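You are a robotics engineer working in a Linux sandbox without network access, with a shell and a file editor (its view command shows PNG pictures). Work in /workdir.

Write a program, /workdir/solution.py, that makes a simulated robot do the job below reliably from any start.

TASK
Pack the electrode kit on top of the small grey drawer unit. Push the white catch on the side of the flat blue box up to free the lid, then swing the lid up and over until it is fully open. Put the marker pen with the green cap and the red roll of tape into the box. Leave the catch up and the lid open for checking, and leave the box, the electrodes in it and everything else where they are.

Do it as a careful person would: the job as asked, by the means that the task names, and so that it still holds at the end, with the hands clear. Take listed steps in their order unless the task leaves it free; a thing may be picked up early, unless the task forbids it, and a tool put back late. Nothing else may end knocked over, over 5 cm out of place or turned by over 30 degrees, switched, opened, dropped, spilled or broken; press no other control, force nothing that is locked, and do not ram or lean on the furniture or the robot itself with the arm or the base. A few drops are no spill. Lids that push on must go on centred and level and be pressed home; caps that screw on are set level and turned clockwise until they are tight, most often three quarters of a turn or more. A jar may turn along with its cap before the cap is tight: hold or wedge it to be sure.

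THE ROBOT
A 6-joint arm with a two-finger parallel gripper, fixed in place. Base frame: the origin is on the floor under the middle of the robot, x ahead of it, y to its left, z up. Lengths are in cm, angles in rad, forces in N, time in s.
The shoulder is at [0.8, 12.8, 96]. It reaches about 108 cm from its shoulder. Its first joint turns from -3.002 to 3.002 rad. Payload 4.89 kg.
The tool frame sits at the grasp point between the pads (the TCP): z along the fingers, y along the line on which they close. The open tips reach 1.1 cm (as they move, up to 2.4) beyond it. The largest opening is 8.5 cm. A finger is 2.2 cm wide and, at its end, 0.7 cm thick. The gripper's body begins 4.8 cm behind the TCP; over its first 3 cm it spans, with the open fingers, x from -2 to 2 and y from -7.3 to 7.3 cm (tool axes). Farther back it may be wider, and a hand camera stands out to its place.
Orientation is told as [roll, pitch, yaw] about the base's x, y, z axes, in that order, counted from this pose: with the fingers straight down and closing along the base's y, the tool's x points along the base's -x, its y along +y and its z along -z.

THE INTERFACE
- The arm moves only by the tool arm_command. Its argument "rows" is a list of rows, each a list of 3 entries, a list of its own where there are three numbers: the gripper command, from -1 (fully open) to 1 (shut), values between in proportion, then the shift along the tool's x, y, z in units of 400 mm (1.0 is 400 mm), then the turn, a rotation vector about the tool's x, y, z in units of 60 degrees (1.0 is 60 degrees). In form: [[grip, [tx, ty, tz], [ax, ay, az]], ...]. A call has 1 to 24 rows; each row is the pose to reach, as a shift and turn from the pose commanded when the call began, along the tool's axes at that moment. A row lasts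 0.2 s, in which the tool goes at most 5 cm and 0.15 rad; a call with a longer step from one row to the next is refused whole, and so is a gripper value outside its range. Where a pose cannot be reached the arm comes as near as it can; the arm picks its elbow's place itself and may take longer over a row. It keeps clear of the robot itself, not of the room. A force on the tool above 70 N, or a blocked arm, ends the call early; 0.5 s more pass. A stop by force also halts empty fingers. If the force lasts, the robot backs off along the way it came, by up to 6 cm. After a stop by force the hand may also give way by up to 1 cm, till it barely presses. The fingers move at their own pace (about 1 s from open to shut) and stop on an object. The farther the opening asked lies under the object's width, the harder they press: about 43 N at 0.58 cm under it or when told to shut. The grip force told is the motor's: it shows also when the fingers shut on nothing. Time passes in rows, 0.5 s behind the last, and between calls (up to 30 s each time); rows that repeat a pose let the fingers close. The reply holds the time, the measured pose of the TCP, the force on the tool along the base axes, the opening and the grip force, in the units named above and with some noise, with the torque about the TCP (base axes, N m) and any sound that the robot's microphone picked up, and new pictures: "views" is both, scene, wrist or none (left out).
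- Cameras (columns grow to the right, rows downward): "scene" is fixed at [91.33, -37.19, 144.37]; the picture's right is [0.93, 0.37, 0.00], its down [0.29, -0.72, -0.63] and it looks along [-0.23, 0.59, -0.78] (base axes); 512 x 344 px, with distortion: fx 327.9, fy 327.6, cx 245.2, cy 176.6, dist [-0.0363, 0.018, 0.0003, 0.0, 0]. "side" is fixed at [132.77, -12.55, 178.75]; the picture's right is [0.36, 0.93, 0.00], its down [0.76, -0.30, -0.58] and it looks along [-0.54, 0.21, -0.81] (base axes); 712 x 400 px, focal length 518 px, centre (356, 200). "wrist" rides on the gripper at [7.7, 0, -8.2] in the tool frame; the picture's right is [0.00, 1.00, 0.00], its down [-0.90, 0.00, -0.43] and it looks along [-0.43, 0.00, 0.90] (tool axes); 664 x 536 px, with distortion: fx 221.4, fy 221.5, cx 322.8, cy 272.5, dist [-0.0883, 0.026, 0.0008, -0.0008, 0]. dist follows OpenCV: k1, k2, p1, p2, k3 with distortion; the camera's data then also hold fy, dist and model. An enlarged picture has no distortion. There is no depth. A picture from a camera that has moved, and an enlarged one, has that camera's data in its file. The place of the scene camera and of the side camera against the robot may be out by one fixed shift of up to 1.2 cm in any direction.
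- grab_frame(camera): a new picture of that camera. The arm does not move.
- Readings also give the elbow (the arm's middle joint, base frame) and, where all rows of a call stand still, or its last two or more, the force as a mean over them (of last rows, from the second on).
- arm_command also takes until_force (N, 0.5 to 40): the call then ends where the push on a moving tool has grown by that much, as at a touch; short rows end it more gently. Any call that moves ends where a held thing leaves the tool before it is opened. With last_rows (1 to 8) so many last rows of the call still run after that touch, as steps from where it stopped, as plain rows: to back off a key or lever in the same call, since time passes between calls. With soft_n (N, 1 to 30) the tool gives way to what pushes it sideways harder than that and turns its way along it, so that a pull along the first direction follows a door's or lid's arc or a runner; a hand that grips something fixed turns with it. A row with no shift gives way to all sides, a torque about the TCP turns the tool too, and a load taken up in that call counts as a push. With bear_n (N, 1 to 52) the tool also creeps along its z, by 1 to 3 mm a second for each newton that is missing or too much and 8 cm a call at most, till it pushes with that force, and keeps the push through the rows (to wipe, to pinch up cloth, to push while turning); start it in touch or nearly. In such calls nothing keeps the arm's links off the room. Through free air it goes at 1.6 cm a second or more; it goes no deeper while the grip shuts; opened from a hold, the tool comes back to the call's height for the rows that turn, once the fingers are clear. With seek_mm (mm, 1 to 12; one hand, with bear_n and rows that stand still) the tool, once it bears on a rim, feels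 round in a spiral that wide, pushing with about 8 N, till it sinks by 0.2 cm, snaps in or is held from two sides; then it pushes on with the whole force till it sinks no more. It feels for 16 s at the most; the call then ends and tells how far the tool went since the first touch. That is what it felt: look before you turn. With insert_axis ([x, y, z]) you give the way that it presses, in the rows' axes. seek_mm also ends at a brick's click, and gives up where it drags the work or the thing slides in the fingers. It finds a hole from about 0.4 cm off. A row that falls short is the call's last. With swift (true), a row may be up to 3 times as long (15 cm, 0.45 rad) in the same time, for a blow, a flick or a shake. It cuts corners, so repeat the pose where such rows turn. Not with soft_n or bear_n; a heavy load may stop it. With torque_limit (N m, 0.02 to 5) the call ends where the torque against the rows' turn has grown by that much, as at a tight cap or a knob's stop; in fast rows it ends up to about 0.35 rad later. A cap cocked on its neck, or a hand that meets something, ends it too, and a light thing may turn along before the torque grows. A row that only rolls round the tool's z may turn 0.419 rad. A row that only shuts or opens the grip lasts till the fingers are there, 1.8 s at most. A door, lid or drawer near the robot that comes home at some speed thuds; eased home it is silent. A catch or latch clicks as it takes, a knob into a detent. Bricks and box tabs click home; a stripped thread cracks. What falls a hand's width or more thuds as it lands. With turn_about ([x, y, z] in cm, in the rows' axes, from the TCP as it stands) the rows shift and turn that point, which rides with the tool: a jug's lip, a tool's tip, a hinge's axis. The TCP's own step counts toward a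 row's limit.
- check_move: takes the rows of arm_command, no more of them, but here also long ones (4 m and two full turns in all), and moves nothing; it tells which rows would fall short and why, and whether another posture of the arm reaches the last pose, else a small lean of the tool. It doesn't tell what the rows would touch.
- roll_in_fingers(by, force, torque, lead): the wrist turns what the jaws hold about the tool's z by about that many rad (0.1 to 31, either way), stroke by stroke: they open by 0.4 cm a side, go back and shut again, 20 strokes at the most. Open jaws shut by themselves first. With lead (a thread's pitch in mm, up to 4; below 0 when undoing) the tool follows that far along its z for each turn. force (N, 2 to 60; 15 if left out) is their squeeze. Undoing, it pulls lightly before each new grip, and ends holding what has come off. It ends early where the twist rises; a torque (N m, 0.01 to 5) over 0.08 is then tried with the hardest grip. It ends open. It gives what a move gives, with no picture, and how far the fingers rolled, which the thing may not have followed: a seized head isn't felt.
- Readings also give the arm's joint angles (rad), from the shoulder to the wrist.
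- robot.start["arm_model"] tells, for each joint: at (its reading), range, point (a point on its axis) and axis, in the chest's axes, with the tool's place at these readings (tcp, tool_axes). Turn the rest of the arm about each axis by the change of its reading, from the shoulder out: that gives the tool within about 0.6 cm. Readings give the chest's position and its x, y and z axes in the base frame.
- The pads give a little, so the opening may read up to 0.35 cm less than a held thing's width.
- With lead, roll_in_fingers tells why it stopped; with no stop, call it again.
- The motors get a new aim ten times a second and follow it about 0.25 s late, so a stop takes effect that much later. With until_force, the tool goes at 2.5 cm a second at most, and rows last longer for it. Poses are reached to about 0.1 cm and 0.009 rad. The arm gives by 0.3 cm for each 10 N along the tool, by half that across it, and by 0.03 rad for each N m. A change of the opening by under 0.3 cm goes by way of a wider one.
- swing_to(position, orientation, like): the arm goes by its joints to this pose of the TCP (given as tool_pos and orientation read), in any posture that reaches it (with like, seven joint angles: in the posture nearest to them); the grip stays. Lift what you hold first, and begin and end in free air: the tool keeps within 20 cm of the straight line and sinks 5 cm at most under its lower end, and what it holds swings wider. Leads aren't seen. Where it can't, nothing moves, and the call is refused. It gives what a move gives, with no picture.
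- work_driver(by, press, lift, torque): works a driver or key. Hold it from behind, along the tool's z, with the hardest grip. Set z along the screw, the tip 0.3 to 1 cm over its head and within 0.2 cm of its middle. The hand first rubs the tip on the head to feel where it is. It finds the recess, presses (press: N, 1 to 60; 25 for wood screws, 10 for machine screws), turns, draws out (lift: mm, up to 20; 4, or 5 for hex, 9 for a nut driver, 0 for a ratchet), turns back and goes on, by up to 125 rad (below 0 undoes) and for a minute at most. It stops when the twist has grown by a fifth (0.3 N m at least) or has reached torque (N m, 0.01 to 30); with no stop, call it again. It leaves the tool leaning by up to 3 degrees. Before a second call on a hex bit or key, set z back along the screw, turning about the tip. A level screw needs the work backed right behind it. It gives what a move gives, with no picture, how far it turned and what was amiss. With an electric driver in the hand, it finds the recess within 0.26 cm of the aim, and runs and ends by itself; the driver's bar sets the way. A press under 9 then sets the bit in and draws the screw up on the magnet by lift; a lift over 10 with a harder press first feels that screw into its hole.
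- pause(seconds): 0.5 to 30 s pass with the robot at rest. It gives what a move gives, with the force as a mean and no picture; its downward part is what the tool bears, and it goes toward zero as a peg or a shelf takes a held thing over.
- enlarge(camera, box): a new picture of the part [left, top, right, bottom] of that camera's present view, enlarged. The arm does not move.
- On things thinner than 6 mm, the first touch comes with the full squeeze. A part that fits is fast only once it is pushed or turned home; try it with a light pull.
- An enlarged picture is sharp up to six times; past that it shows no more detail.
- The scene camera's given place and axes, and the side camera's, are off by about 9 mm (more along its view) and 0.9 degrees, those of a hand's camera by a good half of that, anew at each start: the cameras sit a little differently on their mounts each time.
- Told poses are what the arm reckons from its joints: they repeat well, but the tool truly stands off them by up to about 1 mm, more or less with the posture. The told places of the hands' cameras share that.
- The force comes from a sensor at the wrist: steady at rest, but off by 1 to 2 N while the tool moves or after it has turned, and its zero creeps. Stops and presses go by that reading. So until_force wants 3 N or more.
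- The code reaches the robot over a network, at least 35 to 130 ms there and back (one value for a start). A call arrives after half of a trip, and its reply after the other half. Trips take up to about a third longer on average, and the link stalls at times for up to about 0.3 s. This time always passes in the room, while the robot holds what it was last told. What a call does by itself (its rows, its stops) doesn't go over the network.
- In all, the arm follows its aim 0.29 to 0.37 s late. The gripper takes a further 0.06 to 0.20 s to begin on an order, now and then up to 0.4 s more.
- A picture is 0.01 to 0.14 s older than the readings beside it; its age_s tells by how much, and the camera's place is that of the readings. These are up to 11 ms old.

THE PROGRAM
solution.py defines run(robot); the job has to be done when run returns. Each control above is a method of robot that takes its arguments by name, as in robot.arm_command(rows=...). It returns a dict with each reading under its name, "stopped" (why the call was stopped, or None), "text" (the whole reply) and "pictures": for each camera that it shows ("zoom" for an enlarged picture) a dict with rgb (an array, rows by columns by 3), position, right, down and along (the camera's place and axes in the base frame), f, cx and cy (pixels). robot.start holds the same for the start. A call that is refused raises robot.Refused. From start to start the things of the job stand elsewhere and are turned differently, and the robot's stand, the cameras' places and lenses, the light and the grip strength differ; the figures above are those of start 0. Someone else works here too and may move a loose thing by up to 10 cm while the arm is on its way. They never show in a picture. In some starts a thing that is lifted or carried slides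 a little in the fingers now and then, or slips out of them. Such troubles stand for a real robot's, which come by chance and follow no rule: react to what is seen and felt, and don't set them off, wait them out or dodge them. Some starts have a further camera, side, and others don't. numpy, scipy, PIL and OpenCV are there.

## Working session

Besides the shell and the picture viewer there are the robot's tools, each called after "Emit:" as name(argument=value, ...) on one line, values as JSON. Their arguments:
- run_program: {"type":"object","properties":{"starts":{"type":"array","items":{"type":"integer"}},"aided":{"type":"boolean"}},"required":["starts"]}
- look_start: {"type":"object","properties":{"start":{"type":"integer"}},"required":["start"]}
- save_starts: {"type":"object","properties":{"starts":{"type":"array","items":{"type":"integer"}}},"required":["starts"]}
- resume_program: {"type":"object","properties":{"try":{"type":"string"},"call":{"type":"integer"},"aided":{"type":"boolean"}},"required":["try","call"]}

Start 0 reads:
time_s: 0.0
tool_pos: [38.65, 27.83, 102.05]
orientation: [0.0, 0.0, 0.0]
wrist_force: [0.0, 0.0, 0.0]
wrist_torque: [0.0, 0.0, 0.0]
grip_width: 8.52
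grasp_force: 0.0
joint angles: [0.387, -0.157, 0.0, 2.032, 1.874, 1.569, 0.387]
elbow: [-0.4, -1.91, 138.0]
chest position: [0.0, 0.01, 96.02]
chest axes: [[1.0, 0.0, 0.0], [0.0, 1.0, 0.0], [0.0, 0.0, 1.0]]
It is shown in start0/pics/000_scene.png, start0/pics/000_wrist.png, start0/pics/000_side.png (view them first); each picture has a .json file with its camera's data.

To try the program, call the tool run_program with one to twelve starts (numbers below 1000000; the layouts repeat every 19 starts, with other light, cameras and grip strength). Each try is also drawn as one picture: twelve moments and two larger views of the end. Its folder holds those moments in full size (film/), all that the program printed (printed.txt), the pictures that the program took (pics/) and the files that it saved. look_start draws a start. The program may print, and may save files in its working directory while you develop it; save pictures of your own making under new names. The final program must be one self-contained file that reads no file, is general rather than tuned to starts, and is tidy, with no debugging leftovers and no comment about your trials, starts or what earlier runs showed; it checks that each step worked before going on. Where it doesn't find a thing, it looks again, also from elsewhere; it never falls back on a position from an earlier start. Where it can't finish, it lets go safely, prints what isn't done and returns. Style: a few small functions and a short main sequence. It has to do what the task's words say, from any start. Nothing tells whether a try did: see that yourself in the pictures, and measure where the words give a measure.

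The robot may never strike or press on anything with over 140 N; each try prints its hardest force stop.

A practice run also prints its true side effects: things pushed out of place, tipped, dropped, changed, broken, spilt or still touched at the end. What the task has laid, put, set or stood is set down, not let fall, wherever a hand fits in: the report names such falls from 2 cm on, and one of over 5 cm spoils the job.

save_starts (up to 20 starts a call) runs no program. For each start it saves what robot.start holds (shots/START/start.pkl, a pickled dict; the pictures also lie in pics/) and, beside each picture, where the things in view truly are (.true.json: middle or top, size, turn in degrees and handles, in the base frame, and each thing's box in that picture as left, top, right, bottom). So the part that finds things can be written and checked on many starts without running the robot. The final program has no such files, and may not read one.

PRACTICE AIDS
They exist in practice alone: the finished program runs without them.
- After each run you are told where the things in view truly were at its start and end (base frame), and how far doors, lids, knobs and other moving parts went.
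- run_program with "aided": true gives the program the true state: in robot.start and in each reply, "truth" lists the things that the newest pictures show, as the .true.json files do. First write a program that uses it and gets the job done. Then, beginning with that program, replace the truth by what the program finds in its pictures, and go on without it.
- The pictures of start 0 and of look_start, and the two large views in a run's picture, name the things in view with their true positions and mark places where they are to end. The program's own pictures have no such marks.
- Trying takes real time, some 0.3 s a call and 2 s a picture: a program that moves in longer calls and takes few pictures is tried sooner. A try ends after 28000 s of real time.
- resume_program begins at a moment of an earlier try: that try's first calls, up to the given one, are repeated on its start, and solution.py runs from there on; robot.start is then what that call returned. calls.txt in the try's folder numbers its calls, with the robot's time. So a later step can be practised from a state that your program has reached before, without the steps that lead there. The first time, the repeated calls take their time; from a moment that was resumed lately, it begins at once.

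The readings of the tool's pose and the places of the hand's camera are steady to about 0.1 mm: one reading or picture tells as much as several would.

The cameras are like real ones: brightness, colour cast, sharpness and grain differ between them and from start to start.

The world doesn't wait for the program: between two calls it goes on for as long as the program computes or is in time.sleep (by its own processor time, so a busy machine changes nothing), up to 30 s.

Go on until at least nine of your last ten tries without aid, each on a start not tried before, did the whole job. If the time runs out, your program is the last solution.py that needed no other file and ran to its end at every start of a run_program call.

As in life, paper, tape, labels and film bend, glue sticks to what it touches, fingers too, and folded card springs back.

```bash
cd /workdir; ls -laR . | head -50; for f in start0/pics/*.json; do echo $f; cat $f; echo; done; nproc; free -g; python3 -c "import cv2, scipy, numpy; print(cv2.__version__, scipy.__version__, numpy.__version__)"; pip list 2>/dev/null
```

```text
.:
total 16
drwxr-xr-x  4 agent agent 4096 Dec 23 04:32 .
drwxr-xr-x 22 root  root  4096 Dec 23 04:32 ..
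drwxr-xr-x  2 agent agent 4096 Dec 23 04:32 pics
drwxr-xr-x  3 agent agent 4096 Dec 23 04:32 start0

./pics:
total 8
drwxr-xr-x 2 agent agent 4096 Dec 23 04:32 .
drwxr-xr-x 4 agent agent 4096 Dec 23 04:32 ..

./start0:
total 12
drwxr-xr-x 3 agent agent 4096 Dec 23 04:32 .
drwxr-xr-x 4 agent agent 4096 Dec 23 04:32 ..
drwxr-xr-x 2 agent agent 4096 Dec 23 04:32 pics

./start0/pics:
total 1124
drwxr-xr-x 2 agent agent   4096 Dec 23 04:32 .
drwxr-xr-x 3 agent agent   4096 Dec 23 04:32 ..
-rw-r--r-- 1 agent agent    269 Jan  1  1970 000_scene.json
-rw-r--r-- 1 agent agent 209677 Jan  1  1970 000_scene.png
-rw-r--r-- 1 agent agent    196 Jan  1  1970 000_side.json
-rw-r--r-- 1 agent agent 475873 Jan  1  1970 000_side.png
-rw-r--r-- 1 agent agent    266 Jan  1  1970 000_wrist.json
-rw-r--r-- 1 agent agent 437625 Jan  1  1970 000_wrist.png
start0/pics/000_scene.json
{"position": [91.33, -37.19, 144.37], "right": [0.9289, 0.3704, 0.0], "down": [0.2874, -0.7206, -0.631], "along": [-0.2337, 0.5861, -0.7758], "f": 327.9, "cx": 245.2, "cy": 176.6, "fy": 327.6, "dist": [-0.0363, 0.018, 0.0003, 0.0, 0], "model": "radial", "age_s": 0.136}
start0/pics/000_side.json
{"position": [132.77, -12.55, 178.75], "right": [0.3636, 0.9316, 0.0], "down": [0.7567, -0.2954, -0.5832], "along": [-0.5433, 0.212, -0.8123], "f": 518.3, "cx": 356.0, "cy": 200.0, "age_s": 0.115}
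start0/pics/000_wrist.json
{"position": [30.98, 27.85, 110.17], "right": [0.0006, 1.0, 0.0011], "down": [0.9028, -0.001, 0.43], "along": [0.43, 0.0007, -0.9028], "f": 221.4, "cx": 322.8, "cy": 272.5, "fy": 221.5, "dist": [-0.0883, 0.026, 0.0008, -0.0008, 0], "model": "radial", "age_s": 0.105}
2
               total        used        free      shared  buff/cache   available
Mem:               3           0           3           0           0           3
Swap:              0           0           0
4.12.0 1.16.1 2.3.5
```

View /workdir/start0/pics/000_scene.png

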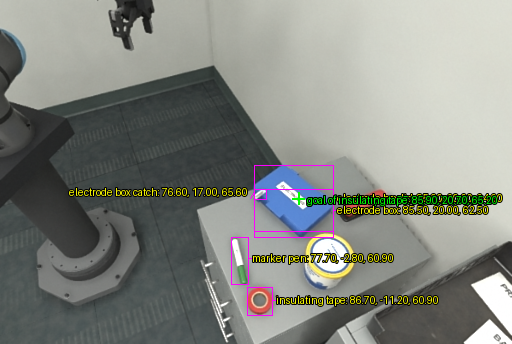

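View /workdir/start0/pics/000_wrist.png

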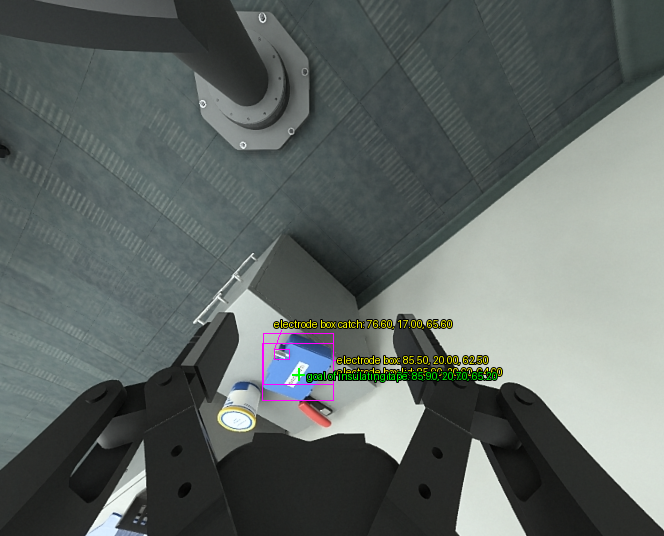

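View /workdir/start0/pics/000_side.png

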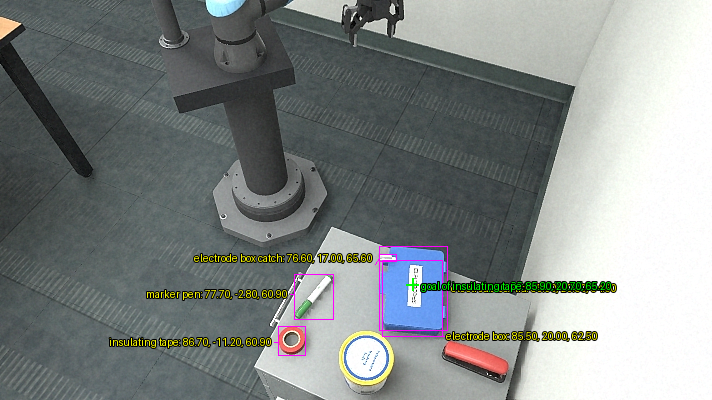

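Emit:
save_starts(starts=[0,1,2,3,4,5,6,7,8,9,10,11,12,13,14,15,16,17,18])

```text
shots/0: start.pkl, pics/000_scene.true.json, pics/000_wrist.true.json, pics/000_side.true.json
shots/1: start.pkl, pics/000_scene.true.json, pics/000_wrist.true.json, pics/000_side.true.json
shots/2: start.pkl, pics/000_scene.true.json, pics/000_wrist.true.json, pics/000_side.true.json
shots/3: start.pkl, pics/000_scene.true.json, pics/000_wrist.true.json, pics/000_side.true.json
shots/4: start.pkl, pics/000_scene.true.json, pics/000_wrist.true.json, pics/000_side.true.json
shots/5: start.pkl, pics/000_scene.true.json, pics/000_wrist.true.json, pics/000_side.true.json
shots/6: start.pkl, pics/000_scene.true.json, pics/000_wrist.true.json, pics/000_side.true.json
shots/7: start.pkl, pics/000_scene.true.json, pics/000_wrist.true.json, pics/000_side.true.json
shots/8: start.pkl, pics/000_scene.true.json, pics/000_wrist.true.json, pics/000_side.true.json
shots/9: start.pkl, pics/000_scene.true.json, pics/000_wrist.true.json, pics/000_side.true.json
shots/10: start.pkl, pics/000_scene.true.json, pics/000_wrist.true.json, pics/000_side.true.json
shots/11: start.pkl, pics/000_scene.true.json, pics/000_wrist.true.json, pics/000_side.true.json
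shots/12: start.pkl, pics/000_scene.true.json, pics/000_wrist.true.json, pics/000_side.true.json
shots/13: start.pkl, pics/000_scene.true.json, pics/000_wrist.true.json, pics/000_side.true.json
shots/14: start.pkl, pics/000_scene.true.json, pics/000_wrist.true.json, pics/000_side.true.json
shots/15: start.pkl, pics/000_scene.true.json, pics/000_wrist.true.json, pics/000_side.true.json
shots/16: start.pkl, pics/000_scene.true.json, pics/000_wrist.true.json, pics/000_side.true.json
shots/17: start.pkl, pics/000_scene.true.json, pics/000_wrist.true.json, pics/000_side.true.json
shots/18: start.pkl, pics/000_scene.true.json, pics/000_wrist.true.json, pics/000_side.true.json
```

```bash
cd /workdir; ls shots/0 shots/0/pics; cat shots/0/pics/000_side.true.json; echo; python3 -c "
import pickle,pprint
s=pickle.load(open('shots/0/start.pkl','rb'))
for k,v in s.items():
    if k=='pictures':
        for c,p in v.items(): print(c,{a:(b if a!='rgb' else b.shape) for a,b in p.items()})
    else: print(k); pprint.pprint(v)
"
```

```text
shots/0:
pics
start.pkl

shots/0/pics:
000_scene.json
000_scene.png
000_scene.true.json
000_side.json
000_side.png
000_side.true.json
000_wrist.json
000_wrist.png
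000_wrist.true.json
{"time_s": 0.0, "things": [{"name": "electrode box catch", "centre": [76.6, 17.0, 65.6], "handles": [[76.5, 16.8, 66.0]], "moves": "turns", "axis": [0.0, 0.0, 1.0], "pivot": [76.5, 16.8, 64.9], "now": -0.0, "shut_open": [0.0, 90.0], "box": [379, 254, 396, 261]}, {"name": "electrode box lid", "centre": [85.9, 20.6, 64.6], "handles": [[82.3, 13.8, 64.7]], "moves": "turns", "axis": [-0.89, 0.46, 0.0], "pivot": [89.3, 27.1, 64.4], "now": -0.0, "shut_open": [0.0, 105.0], "box": [379, 246, 447, 330]}, {"name": "marker pen", "centre": [77.7, -2.8, 60.9], "size": [13.5, 2.0, 1.8], "yaw": -56.0, "tilt": 0, "foot_top_z": [60.0, 61.8], "box": [294, 274, 333, 319]}, {"name": "electrode box", "centre": [85.5, 20.0, 62.5], "size": [21.0, 15.4, 4.9], "yaw": 152.0, "tilt": 0, "foot_top_z": [60.0, 64.9], "box": [382, 260, 442, 336]}, {"name": "insulating tape", "centre": [86.7, -11.2, 60.9], "size": [6.2, 6.2, 1.9], "yaw": -151.0, "tilt": 0, "foot_top_z": [60.0, 61.9], "box": [278, 326, 305, 355]}]}
stopped
None
text
('time_s: 0.0\n'
 'tool_pos: [38.65, 27.83, 102.05]\n'
 'orientation: [0.0, 0.0, 0.0]\n'
 'wrist_force: [0.0, 0.0, 0.0]\n'
 'wrist_torque: [0.0, 0.0, 0.0]\n'
 'grip_width: 8.52\n'
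 'grasp_force: 0.0\n'
 'joint angles: [0.387, -0.157, 0.0, 2.032, 1.874, 1.569, 0.387]\n'
 'elbow: [-0.4, -1.91, 138.0]\n'
 'chest position: [0.0, 0.01, 96.02]\n'
 'chest axes: [[1.0, 0.0, 0.0], [0.0, 1.0, 0.0], [0.0, 0.0, 1.0]]')
time_s
0.0
tool_pos
[38.65, 27.83, 102.05]
orientation
[0.0, 0.0, 0.0]
wrist_force
[0.0, 0.0, 0.0]
wrist_torque
[0.0, 0.0, 0.0]
grip_width
8.52
grasp_force
0.0
joint angles
[0.387, -0.157, 0.0, 2.032, 1.874, 1.569, 0.387]
elbow
[-0.4, -1.91, 138.0]
chest position
[0.0, 0.01, 96.02]
chest axes
[[1.0, 0.0, 0.0], [0.0, 1.0, 0.0], [0.0, 0.0, 1.0]]
scene {'position': array([ 91.33, -37.19, 144.37]), 'right': array([0.9289, 0.3704, 0.    ]), 'down': array([ 0.2874, -0.7206, -0.631 ]), 'along': array([-0.2337,  0.5861, -0.7758]), 'f': 327.9, 'cx': 245.2, 'cy': 176.6, 'fy': 327.6, 'dist': array([-0.0363,  0.018 ,  0.0003,  0.    ,  0.    ]), 'model': 'radial', 'age_s': 0.136, 'rgb': (344, 512, 3)}
wrist {'position': array([ 30.98,  27.85, 110.17]), 'right': array([6.0e-04, 1.0e+00, 1.1e-03]), 'down': array([ 0.9028, -0.001 ,  0.43  ]), 'along': array([ 4.300e-01,  7.000e-04, -9.028e-01]), 'f': 221.4, 'cx': 322.8, 'cy': 272.5, 'fy': 221.5, 'dist': array([-0.0883,  0.026 ,  0.0008, -0.0008,  0.    ]), 'model': 'radial', 'age_s': 0.105, 'rgb': (536, 664, 3)}
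side {'position': array([132.77, -12.55, 178.75]), 'right': array([0.3636, 0.9316, 0.    ]), 'down': array([ 0.7567, -0.2954, -0.5832]), 'along': array([-0.5433,  0.212 , -0.8123]), 'f': 518.3, 'cx': 356.0, 'cy': 200.0, 'age_s': 0.115, 'rgb': (400, 712, 3)}
arm_model
{'at': [0.38729, -0.15743, 0.0, 2.03156, 1.87379, 1.56975, 0.38694],
 'axis': [[0.0, 0.0, 1.0],
          [-0.3777, 0.9259, 0.0],
          [0.0, 0.0, 0.0],
          [-0.3777, 0.9259, 0.0],
          [0.3777, -0.9259, 0.0],
          [-0.9259, -0.3777, 0.0003],
          [-0.0007, 0.0008, -1.0]],
 'point': [[6.0, 0.0, 0.0],
           [0.79, 12.78, 0.0],
           [0.79, 12.78, 0.0],
           [-0.43, -1.87, 41.97],
           [34.21, 12.26, 30.27],
           [29.41, 24.02, 30.27],
           [38.66, 27.81, 20.26]],
 'range': [[-2.96706, 2.96706],
           [-1.65806, 1.95477],
           [0.0, 0.0],
           [0.03491, 2.86234],
           [-1.15192, 4.76475],
           [-2.96706, 2.96706],
           [-3.05433, 3.05433]],
 'slides': [False, False, False, False, False, False, False],
 'tcp': [38.65, 27.82, 6.06],
 'tool_axes': [[-1.0, -0.0003, 0.0007],
               [-0.0003, 1.0, 0.0008],
               [-0.0007, 0.0008, -1.0]]}
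```

```bash
cd /workdir; python3 -c "
import json,pickle,glob
import numpy as np
for s in range(19):
    st=pickle.load(open(f'shots/{s}/start.pkl','rb'))
    T={}
    for f in glob.glob(f'shots/{s}/pics/*.true.json'):
        for t in json.load(open(f))['things']:
            T.setdefault(t['name'],t).setdefault('cams',[]).append(f.split('_')[-1][:2])
    print('==',s,st['tool_pos'],st['orientation'],st['chest position'],list(st['pictures']), st['pictures']['scene']['position'], st['pictures']['scene']['rgb'].shape,st['pictures']['wrist']['rgb'].shape,st['pictures']['wrist']['f'])
    for n,t in sorted(T.items()):
        print('   ',{k:v for k,v in t.items() if k not in('box','moves','tilt')})
"
```

```text
== 0 [38.65, 27.83, 102.05] [0.0, 0.0, 0.0] [0.0, 0.01, 96.02] ['scene', 'wrist', 'side'] [ 91.33 -37.19 144.37] (344, 512, 3) (536, 664, 3) 221.4
    {'name': 'electrode box', 'centre': [85.5, 20.0, 62.5], 'size': [21.0, 15.4, 4.9], 'yaw': 152.0, 'foot_top_z': [60.0, 64.9], 'cams': ['wr', 'si', 'sc']}
    {'name': 'electrode box catch', 'centre': [76.6, 17.0, 65.6], 'handles': [[76.5, 16.8, 66.0]], 'axis': [0.0, 0.0, 1.0], 'pivot': [76.5, 16.8, 64.9], 'now': -0.0, 'shut_open': [0.0, 90.0], 'cams': ['wr', 'si', 'sc']}
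    {'name': 'electrode box lid', 'centre': [85.9, 20.6, 64.6], 'handles': [[82.3, 13.8, 64.7]], 'axis': [-0.89, 0.46, 0.0], 'pivot': [89.3, 27.1, 64.4], 'now': -0.0, 'shut_open': [0.0, 105.0], 'cams': ['wr', 'si', 'sc']}
    {'name': 'insulating tape', 'centre': [86.7, -11.2, 60.9], 'size': [6.2, 6.2, 1.9], 'yaw': -151.0, 'foot_top_z': [60.0, 61.9], 'cams': ['wr', 'si', 'sc']}
    {'name': 'marker pen', 'centre': [77.7, -2.8, 60.9], 'size': [13.5, 2.0, 1.8], 'yaw': -56.0, 'foot_top_z': [60.0, 61.8], 'cams': ['wr', 'si', 'sc']}
== 1 [46.6, -21.5, 93.17] [-0.002, -0.002, 0.0] [-0.0, -0.0, 96.01] ['scene', 'wrist', 'side'] [ 92.66 -62.06 128.73] (344, 512, 3) (536, 664, 3) 221.4
    {'name': 'electrode box', 'centre': [80.9, 10.5, 62.5], 'size': [21.0, 15.4, 4.9], 'yaw': 69.0, 'foot_top_z': [60.0, 64.9], 'cams': ['wr', 'si', 'sc']}
    {'name': 'electrode box catch', 'centre': [76.9, 19.0, 65.6], 'handles': [[76.7, 19.1, 66.0]], 'axis': [0.0, 0.0, 1.0], 'pivot': [76.7, 19.1, 64.9], 'now': -0.0, 'shut_open': [0.0, 90.0], 'cams': ['wr', 'si', 'sc']}
    {'name': 'electrode box lid', 'centre': [81.6, 10.3, 64.6], 'handles': [[74.4, 13.0, 64.7]], 'axis': [0.35, 0.94, 0.0], 'pivot': [88.4, 7.7, 64.4], 'now': -0.0, 'shut_open': [0.0, 105.0], 'cams': ['wr', 'si', 'sc']}
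    {'name': 'insulating tape', 'centre': [85.3, -20.6, 60.9], 'size': [6.2, 6.2, 1.9], 'yaw': 30.0, 'foot_top_z': [60.0, 61.9], 'cams': ['wr', 'si', 'sc']}
    {'name': 'marker pen', 'centre': [77.2, -10.7, 60.9], 'size': [13.5, 2.0, 1.8], 'yaw': 135.0, 'foot_top_z': [60.0, 61.8], 'cams': ['wr', 'si', 'sc']}
== 2 [35.96, -30.49, 100.36] [0.002, 0.0, 0.0] [-0.0, -0.0, 96.0] ['scene', 'wrist', 'side'] [ 58.08  49.1  139.81] (344, 512, 3) (536, 664, 3) 221.4
    {'name': 'electrode box', 'centre': [70.7, 6.6, 62.5], 'size': [21.0, 15.4, 4.9], 'yaw': 135.0, 'foot_top_z': [60.0, 64.9], 'cams': ['wr', 'si', 'sc']}
    {'name': 'electrode box catch', 'centre': [61.3, 6.5, 65.6], 'handles': [[61.2, 6.3, 66.0]], 'axis': [0.0, 0.0, 1.0], 'pivot': [61.2, 6.3, 64.9], 'now': -0.0, 'shut_open': [0.0, 90.0], 'cams': ['wr', 'si', 'sc']}
    {'name': 'electrode box lid', 'centre': [71.2, 7.1, 64.6], 'handles': [[65.8, 1.7, 64.7]], 'axis': [-0.71, 0.71, 0.0], 'pivot': [76.4, 12.3, 64.4], 'now': -0.0, 'shut_open': [0.0, 105.0], 'cams': ['wr', 'si', 'sc']}
    {'name': 'insulating tape', 'centre': [72.0, -15.0, 60.9], 'size': [6.2, 6.2, 1.9], 'yaw': -133.0, 'foot_top_z': [60.0, 61.9], 'cams': ['wr', 'si', 'sc']}
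    {'name': 'marker pen', 'centre': [65.1, -2.7, 60.9], 'size': [13.5, 2.0, 1.8], 'yaw': 136.0, 'foot_top_z': [60.0, 61.8], 'cams': ['wr', 'si', 'sc']}
== 3 [53.91, -4.41, 103.07] [-0.001, -0.002, 0.002] [0.02, -0.01, 96.01] ['scene', 'wrist', 'side'] [ 29.9   65.4  131.22] (344, 512, 3) (536, 664, 3) 221.4
    {'name': 'electrode box', 'centre': [75.7, 23.7, 62.5], 'size': [21.0, 15.4, 4.9], 'yaw': 47.0, 'foot_top_z': [60.0, 64.9], 'cams': ['wr', 'si', 'sc']}
    {'name': 'electrode box catch', 'centre': [75.2, 33.0, 65.6], 'handles': [[75.0, 33.2, 66.0]], 'axis': [0.0, 0.0, 1.0], 'pivot': [75.0, 33.2, 64.9], 'now': -0.0, 'shut_open': [0.0, 90.0], 'cams': ['wr', 'si', 'sc']}
    {'name': 'electrode box lid', 'centre': [76.2, 23.2, 64.6], 'handles': [[70.6, 28.5, 64.7]], 'axis': [0.68, 0.73, 0.0], 'pivot': [81.6, 18.2, 64.4], 'now': -0.0, 'shut_open': [0.0, 105.0], 'cams': ['wr', 'si', 'sc']}
    {'name': 'insulating tape', 'centre': [97.4, 8.6, 60.9], 'size': [6.2, 6.2, 1.9], 'yaw': 153.0, 'foot_top_z': [60.0, 61.9], 'cams': ['wr', 'si', 'sc']}
    {'name': 'marker pen', 'centre': [59.0, 7.1, 60.9], 'size': [13.5, 2.0, 1.8], 'yaw': -45.0, 'foot_top_z': [60.0, 61.8], 'cams': ['wr', 'si', 'sc']}
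== 4 [60.97, -6.02, 95.09] [0.0, 0.0, 0.0] [-0.01, -0.01, 96.02] ['scene', 'wrist', 'side'] [118.51 -26.5  138.35] (344, 512, 3) (536, 664, 3) 221.4
    {'name': 'electrode box', 'centre': [82.6, 8.2, 62.5], 'size': [21.0, 15.4, 4.9], 'yaw': 139.0, 'foot_top_z': [60.0, 64.9], 'cams': ['wr', 'si', 'sc']}
    {'name': 'electrode box catch', 'centre': [73.2, 7.4, 65.6], 'handles': [[73.1, 7.2, 66.0]], 'axis': [0.0, 0.0, 1.0], 'pivot': [73.1, 7.2, 64.9], 'now': -0.0, 'shut_open': [0.0, 90.0], 'cams': ['wr', 'si', 'sc']}
    {'name': 'electrode box lid', 'centre': [83.0, 8.8, 64.6], 'handles': [[78.0, 3.0, 64.7]], 'axis': [-0.75, 0.66, 0.0], 'pivot': [87.8, 14.3, 64.4], 'now': -0.0, 'shut_open': [0.0, 105.0], 'cams': ['wr', 'si', 'sc']}
    {'name': 'insulating tape', 'centre': [89.8, -15.1, 60.9], 'size': [6.2, 6.2, 1.9], 'yaw': 108.0, 'foot_top_z': [60.0, 61.9], 'cams': ['wr', 'si', 'sc']}
    {'name': 'marker pen', 'centre': [77.3, -4.2, 60.9], 'size': [13.5, 2.0, 1.8], 'yaw': -56.0, 'foot_top_z': [60.0, 61.8], 'cams': ['wr', 'si', 'sc']}
== 5 [60.7, 1.44, 94.35] [0.0, 0.0, 0.0] [0.01, 0.0, 96.02] ['scene', 'wrist', 'side'] [128.39 -25.98 125.57] (344, 512, 3) (536, 664, 3) 221.4
    {'name': 'electrode box', 'centre': [87.4, 11.0, 62.5], 'size': [21.0, 15.4, 4.9], 'yaw': 135.0, 'foot_top_z': [60.0, 64.9], 'cams': ['wr', 'si', 'sc']}
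    {'name': 'electrode box catch', 'centre': [78.0, 10.8, 65.6], 'handles': [[77.9, 10.7, 66.0]], 'axis': [0.0, 0.0, 1.0], 'pivot': [77.9, 10.7, 64.9], 'now': -0.0, 'shut_open': [0.0, 90.0], 'cams': ['wr', 'si', 'sc']}
    {'name': 'electrode box lid', 'centre': [87.9, 11.5, 64.6], 'handles': [[82.4, 6.1, 64.7]], 'axis': [-0.71, 0.71, 0.0], 'pivot': [93.1, 16.7, 64.4], 'now': -0.0, 'shut_open': [0.0, 105.0], 'cams': ['wr', 'si', 'sc']}
    {'name': 'insulating tape', 'centre': [84.3, -9.9, 60.9], 'size': [6.2, 6.2, 1.9], 'yaw': -161.0, 'foot_top_z': [60.0, 61.9], 'cams': ['wr', 'si', 'sc']}
    {'name': 'marker pen', 'centre': [76.9, -0.3, 60.9], 'size': [13.5, 2.0, 1.8], 'yaw': -17.0, 'foot_top_z': [60.0, 61.8], 'cams': ['wr', 'si', 'sc']}
== 6 [39.96, 23.39, 98.62] [0.0, 0.0, 0.0] [-0.0, 0.01, 96.02] ['scene', 'wrist', 'side'] [ 96.63 -29.06 146.35] (344, 512, 3) (536, 664, 3) 221.4
    {'name': 'electrode box', 'centre': [77.5, 11.0, 62.5], 'size': [21.0, 15.4, 4.9], 'yaw': 131.0, 'foot_top_z': [60.0, 64.9], 'cams': ['wr', 'si', 'sc']}
    {'name': 'electrode box catch', 'centre': [68.2, 11.4, 65.6], 'handles': [[68.0, 11.3, 66.0]], 'axis': [0.0, 0.0, 1.0], 'pivot': [68.0, 11.3, 64.9], 'now': -0.0, 'shut_open': [0.0, 90.0], 'cams': ['wr', 'si', 'sc']}
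    {'name': 'electrode box lid', 'centre': [78.1, 11.5, 64.6], 'handles': [[72.3, 6.4, 64.7]], 'axis': [-0.66, 0.75, 0.0], 'pivot': [83.6, 16.3, 64.4], 'now': -0.0, 'shut_open': [0.0, 105.0], 'cams': ['wr', 'si', 'sc']}
    {'name': 'insulating tape', 'centre': [82.0, -15.3, 60.9], 'size': [6.2, 6.2, 1.9], 'yaw': -46.0, 'foot_top_z': [60.0, 61.9], 'cams': ['wr', 'si', 'sc']}
    {'name': 'marker pen', 'centre': [67.9, -5.2, 60.9], 'size': [13.5, 2.0, 1.8], 'yaw': 128.0, 'foot_top_z': [60.0, 61.8], 'cams': ['wr', 'si', 'sc']}
== 7 [59.09, -2.08, 98.06] [0.0, 0.0, 0.0] [0.02, 0.0, 96.0] ['scene', 'wrist', 'side'] [108.15 -36.68 143.94] (344, 512, 3) (536, 664, 3) 221.4
    {'name': 'electrode box', 'centre': [81.5, 15.2, 62.5], 'size': [21.0, 15.4, 4.9], 'yaw': 160.0, 'foot_top_z': [60.0, 64.9], 'cams': ['wr', 'si', 'sc']}
    {'name': 'electrode box catch', 'centre': [73.1, 11.0, 65.6], 'handles': [[73.0, 10.8, 66.0]], 'axis': [0.0, 0.0, 1.0], 'pivot': [73.0, 10.8, 64.9], 'now': -0.0, 'shut_open': [0.0, 90.0], 'cams': ['wr', 'si', 'sc']}
    {'name': 'electrode box lid', 'centre': [81.8, 15.8, 64.6], 'handles': [[79.1, 8.6, 64.7]], 'axis': [-0.94, 0.35, 0.0], 'pivot': [84.3, 22.7, 64.4], 'now': -0.0, 'shut_open': [0.0, 105.0], 'cams': ['wr', 'si', 'sc']}
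    {'name': 'insulating tape', 'centre': [92.3, -11.5, 60.9], 'size': [6.2, 6.2, 1.9], 'yaw': 2.0, 'foot_top_z': [60.0, 61.9], 'cams': ['wr', 'si', 'sc']}
    {'name': 'marker pen', 'centre': [62.5, 4.1, 60.9], 'size': [13.5, 2.0, 1.8], 'yaw': 104.0, 'foot_top_z': [60.0, 61.8], 'cams': ['wr', 'si', 'sc']}
== 8 [32.82, 54.39, 96.54] [0.002, 0.002, 0.0] [0.01, 0.01, 96.0] ['scene', 'wrist', 'side'] [ 82.85 -46.24 137.62] (344, 512, 3) (536, 664, 3) 221.4
    {'name': 'electrode box', 'centre': [85.3, 25.5, 62.5], 'size': [21.0, 15.4, 4.9], 'yaw': 47.0, 'foot_top_z': [60.0, 64.9], 'cams': ['wr', 'si', 'sc']}
    {'name': 'electrode box catch', 'centre': [84.8, 34.9, 65.6], 'handles': [[84.6, 35.0, 66.0]], 'axis': [0.0, 0.0, 1.0], 'pivot': [84.6, 35.0, 64.9], 'now': -0.0, 'shut_open': [0.0, 90.0], 'cams': ['wr', 'si', 'sc']}
    {'name': 'electrode box lid', 'centre': [85.8, 25.0, 64.6], 'handles': [[80.2, 30.2, 64.7]], 'axis': [0.68, 0.73, 0.0], 'pivot': [91.2, 20.1, 64.4], 'now': -0.0, 'shut_open': [0.0, 105.0], 'cams': ['wr', 'si', 'sc']}
    {'name': 'insulating tape', 'centre': [83.1, -11.7, 60.9], 'size': [6.2, 6.2, 1.9], 'yaw': -37.0, 'foot_top_z': [60.0, 61.9], 'cams': ['wr', 'si', 'sc']}
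    {'name': 'marker pen', 'centre': [68.1, 12.9, 60.9], 'size': [13.5, 2.0, 1.8], 'yaw': 73.0, 'foot_top_z': [60.0, 61.8], 'cams': ['wr', 'si', 'sc']}
== 9 [60.13, -9.39, 101.1] [0.0, -0.002, 0.0] [-0.0, 0.01, 95.98] ['scene', 'wrist', 'side'] [ 68.3  -41.66 144.8 ] (344, 512, 3) (536, 664, 3) 221.4
    {'name': 'electrode box', 'centre': [81.6, 12.4, 62.5], 'size': [21.0, 15.4, 4.9], 'yaw': 130.0, 'foot_top_z': [60.0, 64.9], 'cams': ['wr', 'si', 'sc']}
    {'name': 'electrode box catch', 'centre': [72.3, 13.0, 65.6], 'handles': [[72.1, 12.9, 66.0]], 'axis': [0.0, 0.0, 1.0], 'pivot': [72.1, 12.9, 64.9], 'now': -0.0, 'shut_open': [0.0, 90.0], 'cams': ['wr', 'si', 'sc']}
    {'name': 'electrode box lid', 'centre': [82.2, 12.9, 64.6], 'handles': [[76.3, 7.9, 64.7]], 'axis': [-0.64, 0.77, 0.0], 'pivot': [87.8, 17.6, 64.4], 'now': -0.0, 'shut_open': [0.0, 105.0], 'cams': ['wr', 'si', 'sc']}
    {'name': 'insulating tape', 'centre': [89.9, -15.9, 60.9], 'size': [6.2, 6.2, 1.9], 'yaw': 143.0, 'foot_top_z': [60.0, 61.9], 'cams': ['wr', 'si', 'sc']}
    {'name': 'marker pen', 'centre': [70.6, 3.0, 60.9], 'size': [13.5, 2.0, 1.8], 'yaw': -68.0, 'foot_top_z': [60.0, 61.8], 'cams': ['wr', 'si', 'sc']}
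== 10 [20.58, -52.98, 101.26] [0.0, 0.0, 0.0] [0.0, -0.02, 96.0] ['scene', 'wrist', 'side'] [ 98.92 -35.52 141.64] (344, 512, 3) (536, 664, 3) 221.4
    {'name': 'electrode box', 'centre': [56.7, -55.3, 62.5], 'size': [21.0, 15.4, 4.9], 'yaw': 45.0, 'foot_top_z': [60.0, 64.9], 'cams': ['wr', 'si', 'sc']}
    {'name': 'electrode box catch', 'centre': [56.5, -45.9, 65.6], 'handles': [[56.4, -45.7, 66.0]], 'axis': [0.0, 0.0, 1.0], 'pivot': [56.4, -45.7, 64.9], 'now': -0.0, 'shut_open': [0.0, 90.0], 'cams': ['wr', 'si', 'sc']}
    {'name': 'electrode box lid', 'centre': [57.2, -55.8, 64.6], 'handles': [[51.8, -50.3, 64.7]], 'axis': [0.71, 0.71, 0.0], 'pivot': [62.4, -61.0, 64.4], 'now': -0.0, 'shut_open': [0.0, 105.0], 'cams': ['wr', 'si', 'sc']}
    {'name': 'insulating tape', 'centre': [48.3, -80.5, 60.9], 'size': [6.2, 6.2, 1.9], 'yaw': 152.0, 'foot_top_z': [60.0, 61.9], 'cams': ['wr', 'si', 'sc']}
    {'name': 'lid', 'centre': [43.1, -70.0, 70.6], 'size': [11.8, 11.8, 1.0], 'yaw': -135.0, 'foot_top_z': [70.1, 71.1], 'cams': ['wr', 'si', 'sc']}
    {'name': 'marker pen', 'centre': [48.4, -37.1, 60.9], 'size': [13.5, 2.0, 1.8], 'yaw': -84.0, 'foot_top_z': [60.0, 61.8], 'cams': ['wr', 'si', 'sc']}
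== 11 [50.27, 24.83, 99.22] [0.0, 0.0, 0.0] [0.01, -0.01, 96.0] ['scene', 'wrist', 'side'] [119.81 -40.03 127.04] (344, 512, 3) (536, 664, 3) 221.4
    {'name': 'electrode box', 'centre': [84.6, 12.9, 62.5], 'size': [21.0, 15.4, 4.9], 'yaw': 142.0, 'foot_top_z': [60.0, 64.9], 'cams': ['wr', 'si', 'sc']}
    {'name': 'electrode box catch', 'centre': [75.4, 11.6, 65.6], 'handles': [[75.2, 11.4, 66.0]], 'axis': [0.0, 0.0, 1.0], 'pivot': [75.2, 11.4, 64.9], 'now': -0.0, 'shut_open': [0.0, 90.0], 'cams': ['wr', 'si', 'sc']}
    {'name': 'electrode box lid', 'centre': [85.1, 13.5, 64.6], 'handles': [[80.4, 7.4, 64.7]], 'axis': [-0.79, 0.61, 0.0], 'pivot': [89.5, 19.3, 64.4], 'now': -0.0, 'shut_open': [0.0, 105.0], 'cams': ['wr', 'si', 'sc']}
    {'name': 'insulating tape', 'centre': [90.1, -14.8, 60.9], 'size': [6.2, 6.2, 1.9], 'yaw': -39.0, 'foot_top_z': [60.0, 61.9], 'cams': ['wr', 'si', 'sc']}
    {'name': 'marker pen', 'centre': [76.2, -1.4, 60.9], 'size': [13.5, 2.0, 1.8], 'yaw': -33.0, 'foot_top_z': [60.0, 61.8], 'cams': ['wr', 'si', 'sc']}
== 12 [50.28, 37.84, 98.06] [0.0, 0.0, 0.0] [-0.01, -0.0, 95.98] ['scene', 'wrist', 'side'] [117.26   7.97 148.41] (344, 512, 3) (536, 664, 3) 221.4
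    {'name': 'electrode box', 'centre': [83.0, 18.0, 62.5], 'size': [21.0, 15.4, 4.9], 'yaw': 51.0, 'foot_top_z': [60.0, 64.9], 'cams': ['wr', 'si', 'sc']}
    {'name': 'electrode box catch', 'centre': [81.8, 27.3, 65.6], 'handles': [[81.7, 27.4, 66.0]], 'axis': [0.0, 0.0, 1.0], 'pivot': [81.7, 27.4, 64.9], 'now': -0.0, 'shut_open': [0.0, 90.0], 'cams': ['wr', 'si', 'sc']}
    {'name': 'electrode box lid', 'centre': [83.6, 17.5, 64.6], 'handles': [[77.6, 22.4, 64.7]], 'axis': [0.63, 0.78, 0.0], 'pivot': [89.3, 12.9, 64.4], 'now': -0.0, 'shut_open': [0.0, 105.0], 'cams': ['wr', 'si', 'sc']}
    {'name': 'insulating tape', 'centre': [86.3, -11.9, 60.9], 'size': [6.2, 6.2, 1.9], 'yaw': 7.0, 'foot_top_z': [60.0, 61.9], 'cams': ['wr', 'si', 'sc']}
    {'name': 'marker pen', 'centre': [73.4, 3.1, 60.9], 'size': [13.5, 2.0, 1.8], 'yaw': 167.0, 'foot_top_z': [60.0, 61.8], 'cams': ['wr', 'si', 'sc']}
== 13 [52.22, 20.39, 101.29] [0.0, 0.0, 0.0] [0.02, 0.01, 96.0] ['scene', 'wrist', 'side'] [107.67 -55.06 120.6 ] (344, 512, 3) (536, 664, 3) 221.4
    {'name': 'electrode box', 'centre': [82.2, 14.8, 62.5], 'size': [21.0, 15.4, 4.9], 'yaw': 46.0, 'foot_top_z': [60.0, 64.9], 'cams': ['wr', 'si', 'sc']}
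    {'name': 'electrode box catch', 'centre': [81.9, 24.2, 65.6], 'handles': [[81.7, 24.3, 66.0]], 'axis': [0.0, 0.0, 1.0], 'pivot': [81.7, 24.3, 64.9], 'now': -0.0, 'shut_open': [0.0, 90.0], 'cams': ['wr', 'si', 'sc']}
    {'name': 'electrode box lid', 'centre': [82.7, 14.3, 64.6], 'handles': [[77.2, 19.6, 64.7]], 'axis': [0.7, 0.72, 0.0], 'pivot': [88.0, 9.2, 64.4], 'now': -0.0, 'shut_open': [0.0, 105.0], 'cams': ['wr', 'si', 'sc']}
    {'name': 'insulating tape', 'centre': [83.9, -19.4, 60.9], 'size': [6.2, 6.2, 1.9], 'yaw': 71.0, 'foot_top_z': [60.0, 61.9], 'cams': ['wr', 'si', 'sc']}
    {'name': 'marker pen', 'centre': [76.6, -9.3, 60.9], 'size': [13.5, 2.0, 1.8], 'yaw': 136.0, 'foot_top_z': [60.0, 61.8], 'cams': ['wr', 'si', 'sc']}
== 14 [33.23, 30.4, 101.31] [0.0, 0.0, 0.0] [-0.0, -0.01, 95.99] ['scene', 'wrist', 'side'] [107.14 -27.23 146.85] (344, 512, 3) (536, 664, 3) 221.4
    {'name': 'electrode box', 'centre': [85.6, 23.3, 62.5], 'size': [21.0, 15.4, 4.9], 'yaw': 37.0, 'foot_top_z': [60.0, 64.9], 'cams': ['wr', 'si', 'sc']}
    {'name': 'electrode box catch', 'centre': [86.8, 32.7, 65.6], 'handles': [[86.6, 32.8, 66.0]], 'axis': [0.0, 0.0, 1.0], 'pivot': [86.6, 32.8, 64.9], 'now': -0.0, 'shut_open': [0.0, 90.0], 'cams': ['wr', 'si', 'sc']}
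    {'name': 'electrode box lid', 'centre': [86.0, 22.8, 64.6], 'handles': [[81.4, 29.0, 64.7]], 'axis': [0.8, 0.6, 0.0], 'pivot': [90.3, 16.9, 64.4], 'now': -0.0, 'shut_open': [0.0, 105.0], 'cams': ['wr', 'si', 'sc']}
    {'name': 'insulating tape', 'centre': [91.7, -7.3, 60.9], 'size': [6.2, 6.2, 1.9], 'yaw': 175.0, 'foot_top_z': [60.0, 61.9], 'cams': ['wr', 'si', 'sc']}
    {'name': 'marker pen', 'centre': [83.7, -11.2, 60.9], 'size': [13.5, 2.0, 1.8], 'yaw': 135.0, 'foot_top_z': [60.0, 61.8], 'cams': ['wr', 'si', 'sc']}
== 15 [45.99, 45.37, 102.59] [0.002, -0.002, 0.0] [0.01, 0.0, 95.99] ['scene', 'wrist', 'side'] [ 43.08 -58.41 124.73] (344, 512, 3) (536, 664, 3) 221.4
    {'name': 'electrode box', 'centre': [77.1, 18.5, 62.5], 'size': [21.0, 15.4, 4.9], 'yaw': 127.0, 'foot_top_z': [60.0, 64.9], 'cams': ['wr', 'si', 'sc']}
    {'name': 'electrode box catch', 'centre': [67.7, 19.6, 65.6], 'handles': [[67.6, 19.4, 66.0]], 'axis': [0.0, 0.0, 1.0], 'pivot': [67.6, 19.4, 64.9], 'now': -0.0, 'shut_open': [0.0, 90.0], 'cams': ['wr', 'si', 'sc']}
    {'name': 'electrode box lid', 'centre': [77.6, 19.0, 64.6], 'handles': [[71.5, 14.3, 64.7]], 'axis': [-0.61, 0.79, 0.0], 'pivot': [83.4, 23.4, 64.4], 'now': -0.0, 'shut_open': [0.0, 105.0], 'cams': ['wr', 'si', 'sc']}
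    {'name': 'insulating tape', 'centre': [85.1, -12.0, 60.9], 'size': [6.2, 6.2, 1.9], 'yaw': -12.0, 'foot_top_z': [60.0, 61.9], 'cams': ['wr', 'si', 'sc']}
    {'name': 'marker pen', 'centre': [74.6, -0.8, 60.9], 'size': [13.5, 2.0, 1.8], 'yaw': -50.0, 'foot_top_z': [60.0, 61.8], 'cams': ['wr', 'si', 'sc']}
== 16 [44.94, -32.16, 102.3] [0.0, -0.002, 0.0] [0.0, 0.01, 96.0] ['scene', 'wrist', 'side'] [127.37  -1.46 132.2 ] (344, 512, 3) (536, 664, 3) 221.4
    {'name': 'electrode box', 'centre': [77.3, 14.2, 62.5], 'size': [21.0, 15.4, 4.9], 'yaw': 135.0, 'foot_top_z': [60.0, 64.9], 'cams': ['wr', 'si', 'sc']}
    {'name': 'electrode box catch', 'centre': [67.9, 14.0, 65.6], 'handles': [[67.7, 13.9, 66.0]], 'axis': [0.0, 0.0, 1.0], 'pivot': [67.7, 13.9, 64.9], 'now': -0.0, 'shut_open': [0.0, 90.0], 'cams': ['wr', 'si', 'sc']}
    {'name': 'electrode box lid', 'centre': [77.8, 14.7, 64.6], 'handles': [[72.3, 9.3, 64.7]], 'axis': [-0.71, 0.71, 0.0], 'pivot': [82.9, 19.9, 64.4], 'now': -0.0, 'shut_open': [0.0, 105.0], 'cams': ['wr', 'si', 'sc']}
    {'name': 'insulating tape', 'centre': [85.0, -10.2, 60.9], 'size': [6.2, 6.2, 1.9], 'yaw': 50.0, 'foot_top_z': [60.0, 61.9], 'cams': ['wr', 'si', 'sc']}
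    {'name': 'marker pen', 'centre': [65.1, 6.0, 60.9], 'size': [13.5, 2.0, 1.8], 'yaw': -38.0, 'foot_top_z': [60.0, 61.8], 'cams': ['wr', 'si', 'sc']}
== 17 [38.74, 39.76, 99.26] [0.0, 0.0, 0.0] [-0.0, -0.01, 96.02] ['scene', 'wrist', 'side'] [ 20.46 -48.12 127.06] (344, 512, 3) (536, 664, 3) 221.4
    {'name': 'electrode box', 'centre': [81.7, 12.4, 62.5], 'size': [21.0, 15.4, 4.9], 'yaw': 135.0, 'foot_top_z': [60.0, 64.9], 'cams': ['wr', 'si', 'sc']}
    {'name': 'electrode box catch', 'centre': [72.3, 12.2, 65.6], 'handles': [[72.1, 12.0, 66.0]], 'axis': [0.0, 0.0, 1.0], 'pivot': [72.1, 12.0, 64.9], 'now': -0.0, 'shut_open': [0.0, 90.0], 'cams': ['wr', 'si', 'sc']}
    {'name': 'electrode box lid', 'centre': [82.2, 12.9, 64.6], 'handles': [[76.7, 7.4, 64.7]], 'axis': [-0.71, 0.71, 0.0], 'pivot': [87.3, 18.0, 64.4], 'now': -0.0, 'shut_open': [0.0, 105.0], 'cams': ['wr', 'si', 'sc']}
    {'name': 'insulating tape', 'centre': [88.4, -15.0, 60.9], 'size': [6.2, 6.2, 1.9], 'yaw': -7.0, 'foot_top_z': [60.0, 61.9], 'cams': ['wr', 'si', 'sc']}
    {'name': 'marker pen', 'centre': [73.4, 2.7, 60.9], 'size': [13.5, 2.0, 1.8], 'yaw': 146.0, 'foot_top_z': [60.0, 61.8], 'cams': ['wr', 'si', 'sc']}
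== 18 [44.68, 3.32, 99.55] [0.0, 0.0, 0.0] [-0.01, -0.01, 96.01] ['scene', 'wrist', 'side'] [ 60.08  60.33 129.18] (344, 512, 3) (536, 664, 3) 221.4
    {'name': 'electrode box', 'centre': [77.1, 12.7, 62.5], 'size': [21.0, 15.4, 4.9], 'yaw': 33.0, 'foot_top_z': [60.0, 64.9], 'cams': ['wr', 'si', 'sc']}
    {'name': 'electrode box catch', 'centre': [78.8, 21.9, 65.6], 'handles': [[78.7, 22.1, 66.0]], 'axis': [0.0, 0.0, 1.0], 'pivot': [78.7, 22.1, 64.9], 'now': -0.0, 'shut_open': [0.0, 90.0], 'cams': ['wr', 'si', 'sc']}
    {'name': 'electrode box lid', 'centre': [77.4, 12.1, 64.6], 'handles': [[73.3, 18.6, 64.7]], 'axis': [0.84, 0.54, 0.0], 'pivot': [81.4, 6.0, 64.4], 'now': -0.0, 'shut_open': [0.0, 105.0], 'cams': ['wr', 'si', 'sc']}
    {'name': 'insulating tape', 'centre': [82.7, -14.8, 60.9], 'size': [6.2, 6.2, 1.9], 'yaw': -31.0, 'foot_top_z': [60.0, 61.9], 'cams': ['wr', 'si', 'sc']}
    {'name': 'marker pen', 'centre': [66.7, -2.2, 60.9], 'size': [13.5, 2.0, 1.8], 'yaw': 131.0, 'foot_top_z': [60.0, 61.8], 'cams': ['wr', 'si', 'sc']}
```

```bash
cd /workdir; mkdir -p v; python3 -c "
import pickle,cv2,numpy as np
for cam in ['scene','side','wrist']:
  ims=[]
  for s in range(19):
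    st=pickle.load(open(f'shots/{s}/start.pkl','rb'))
    im=st['pictures'][cam]['rgb'][:,:,::-1].copy()
    im=cv2.resize(im,(500,340))
    cv2.putText(im,str(s),(5,25),0,0.9,(0,255,255),2)
    ims.append(im)
  ims.append(np.zeros_like(ims[0]))
  cv2.imwrite(f'v/all_{cam}.png',np.vstack([np.hstack(ims[i:i+4]) for i in range(0,20,4)]))
"
```

```text
(no output)
```

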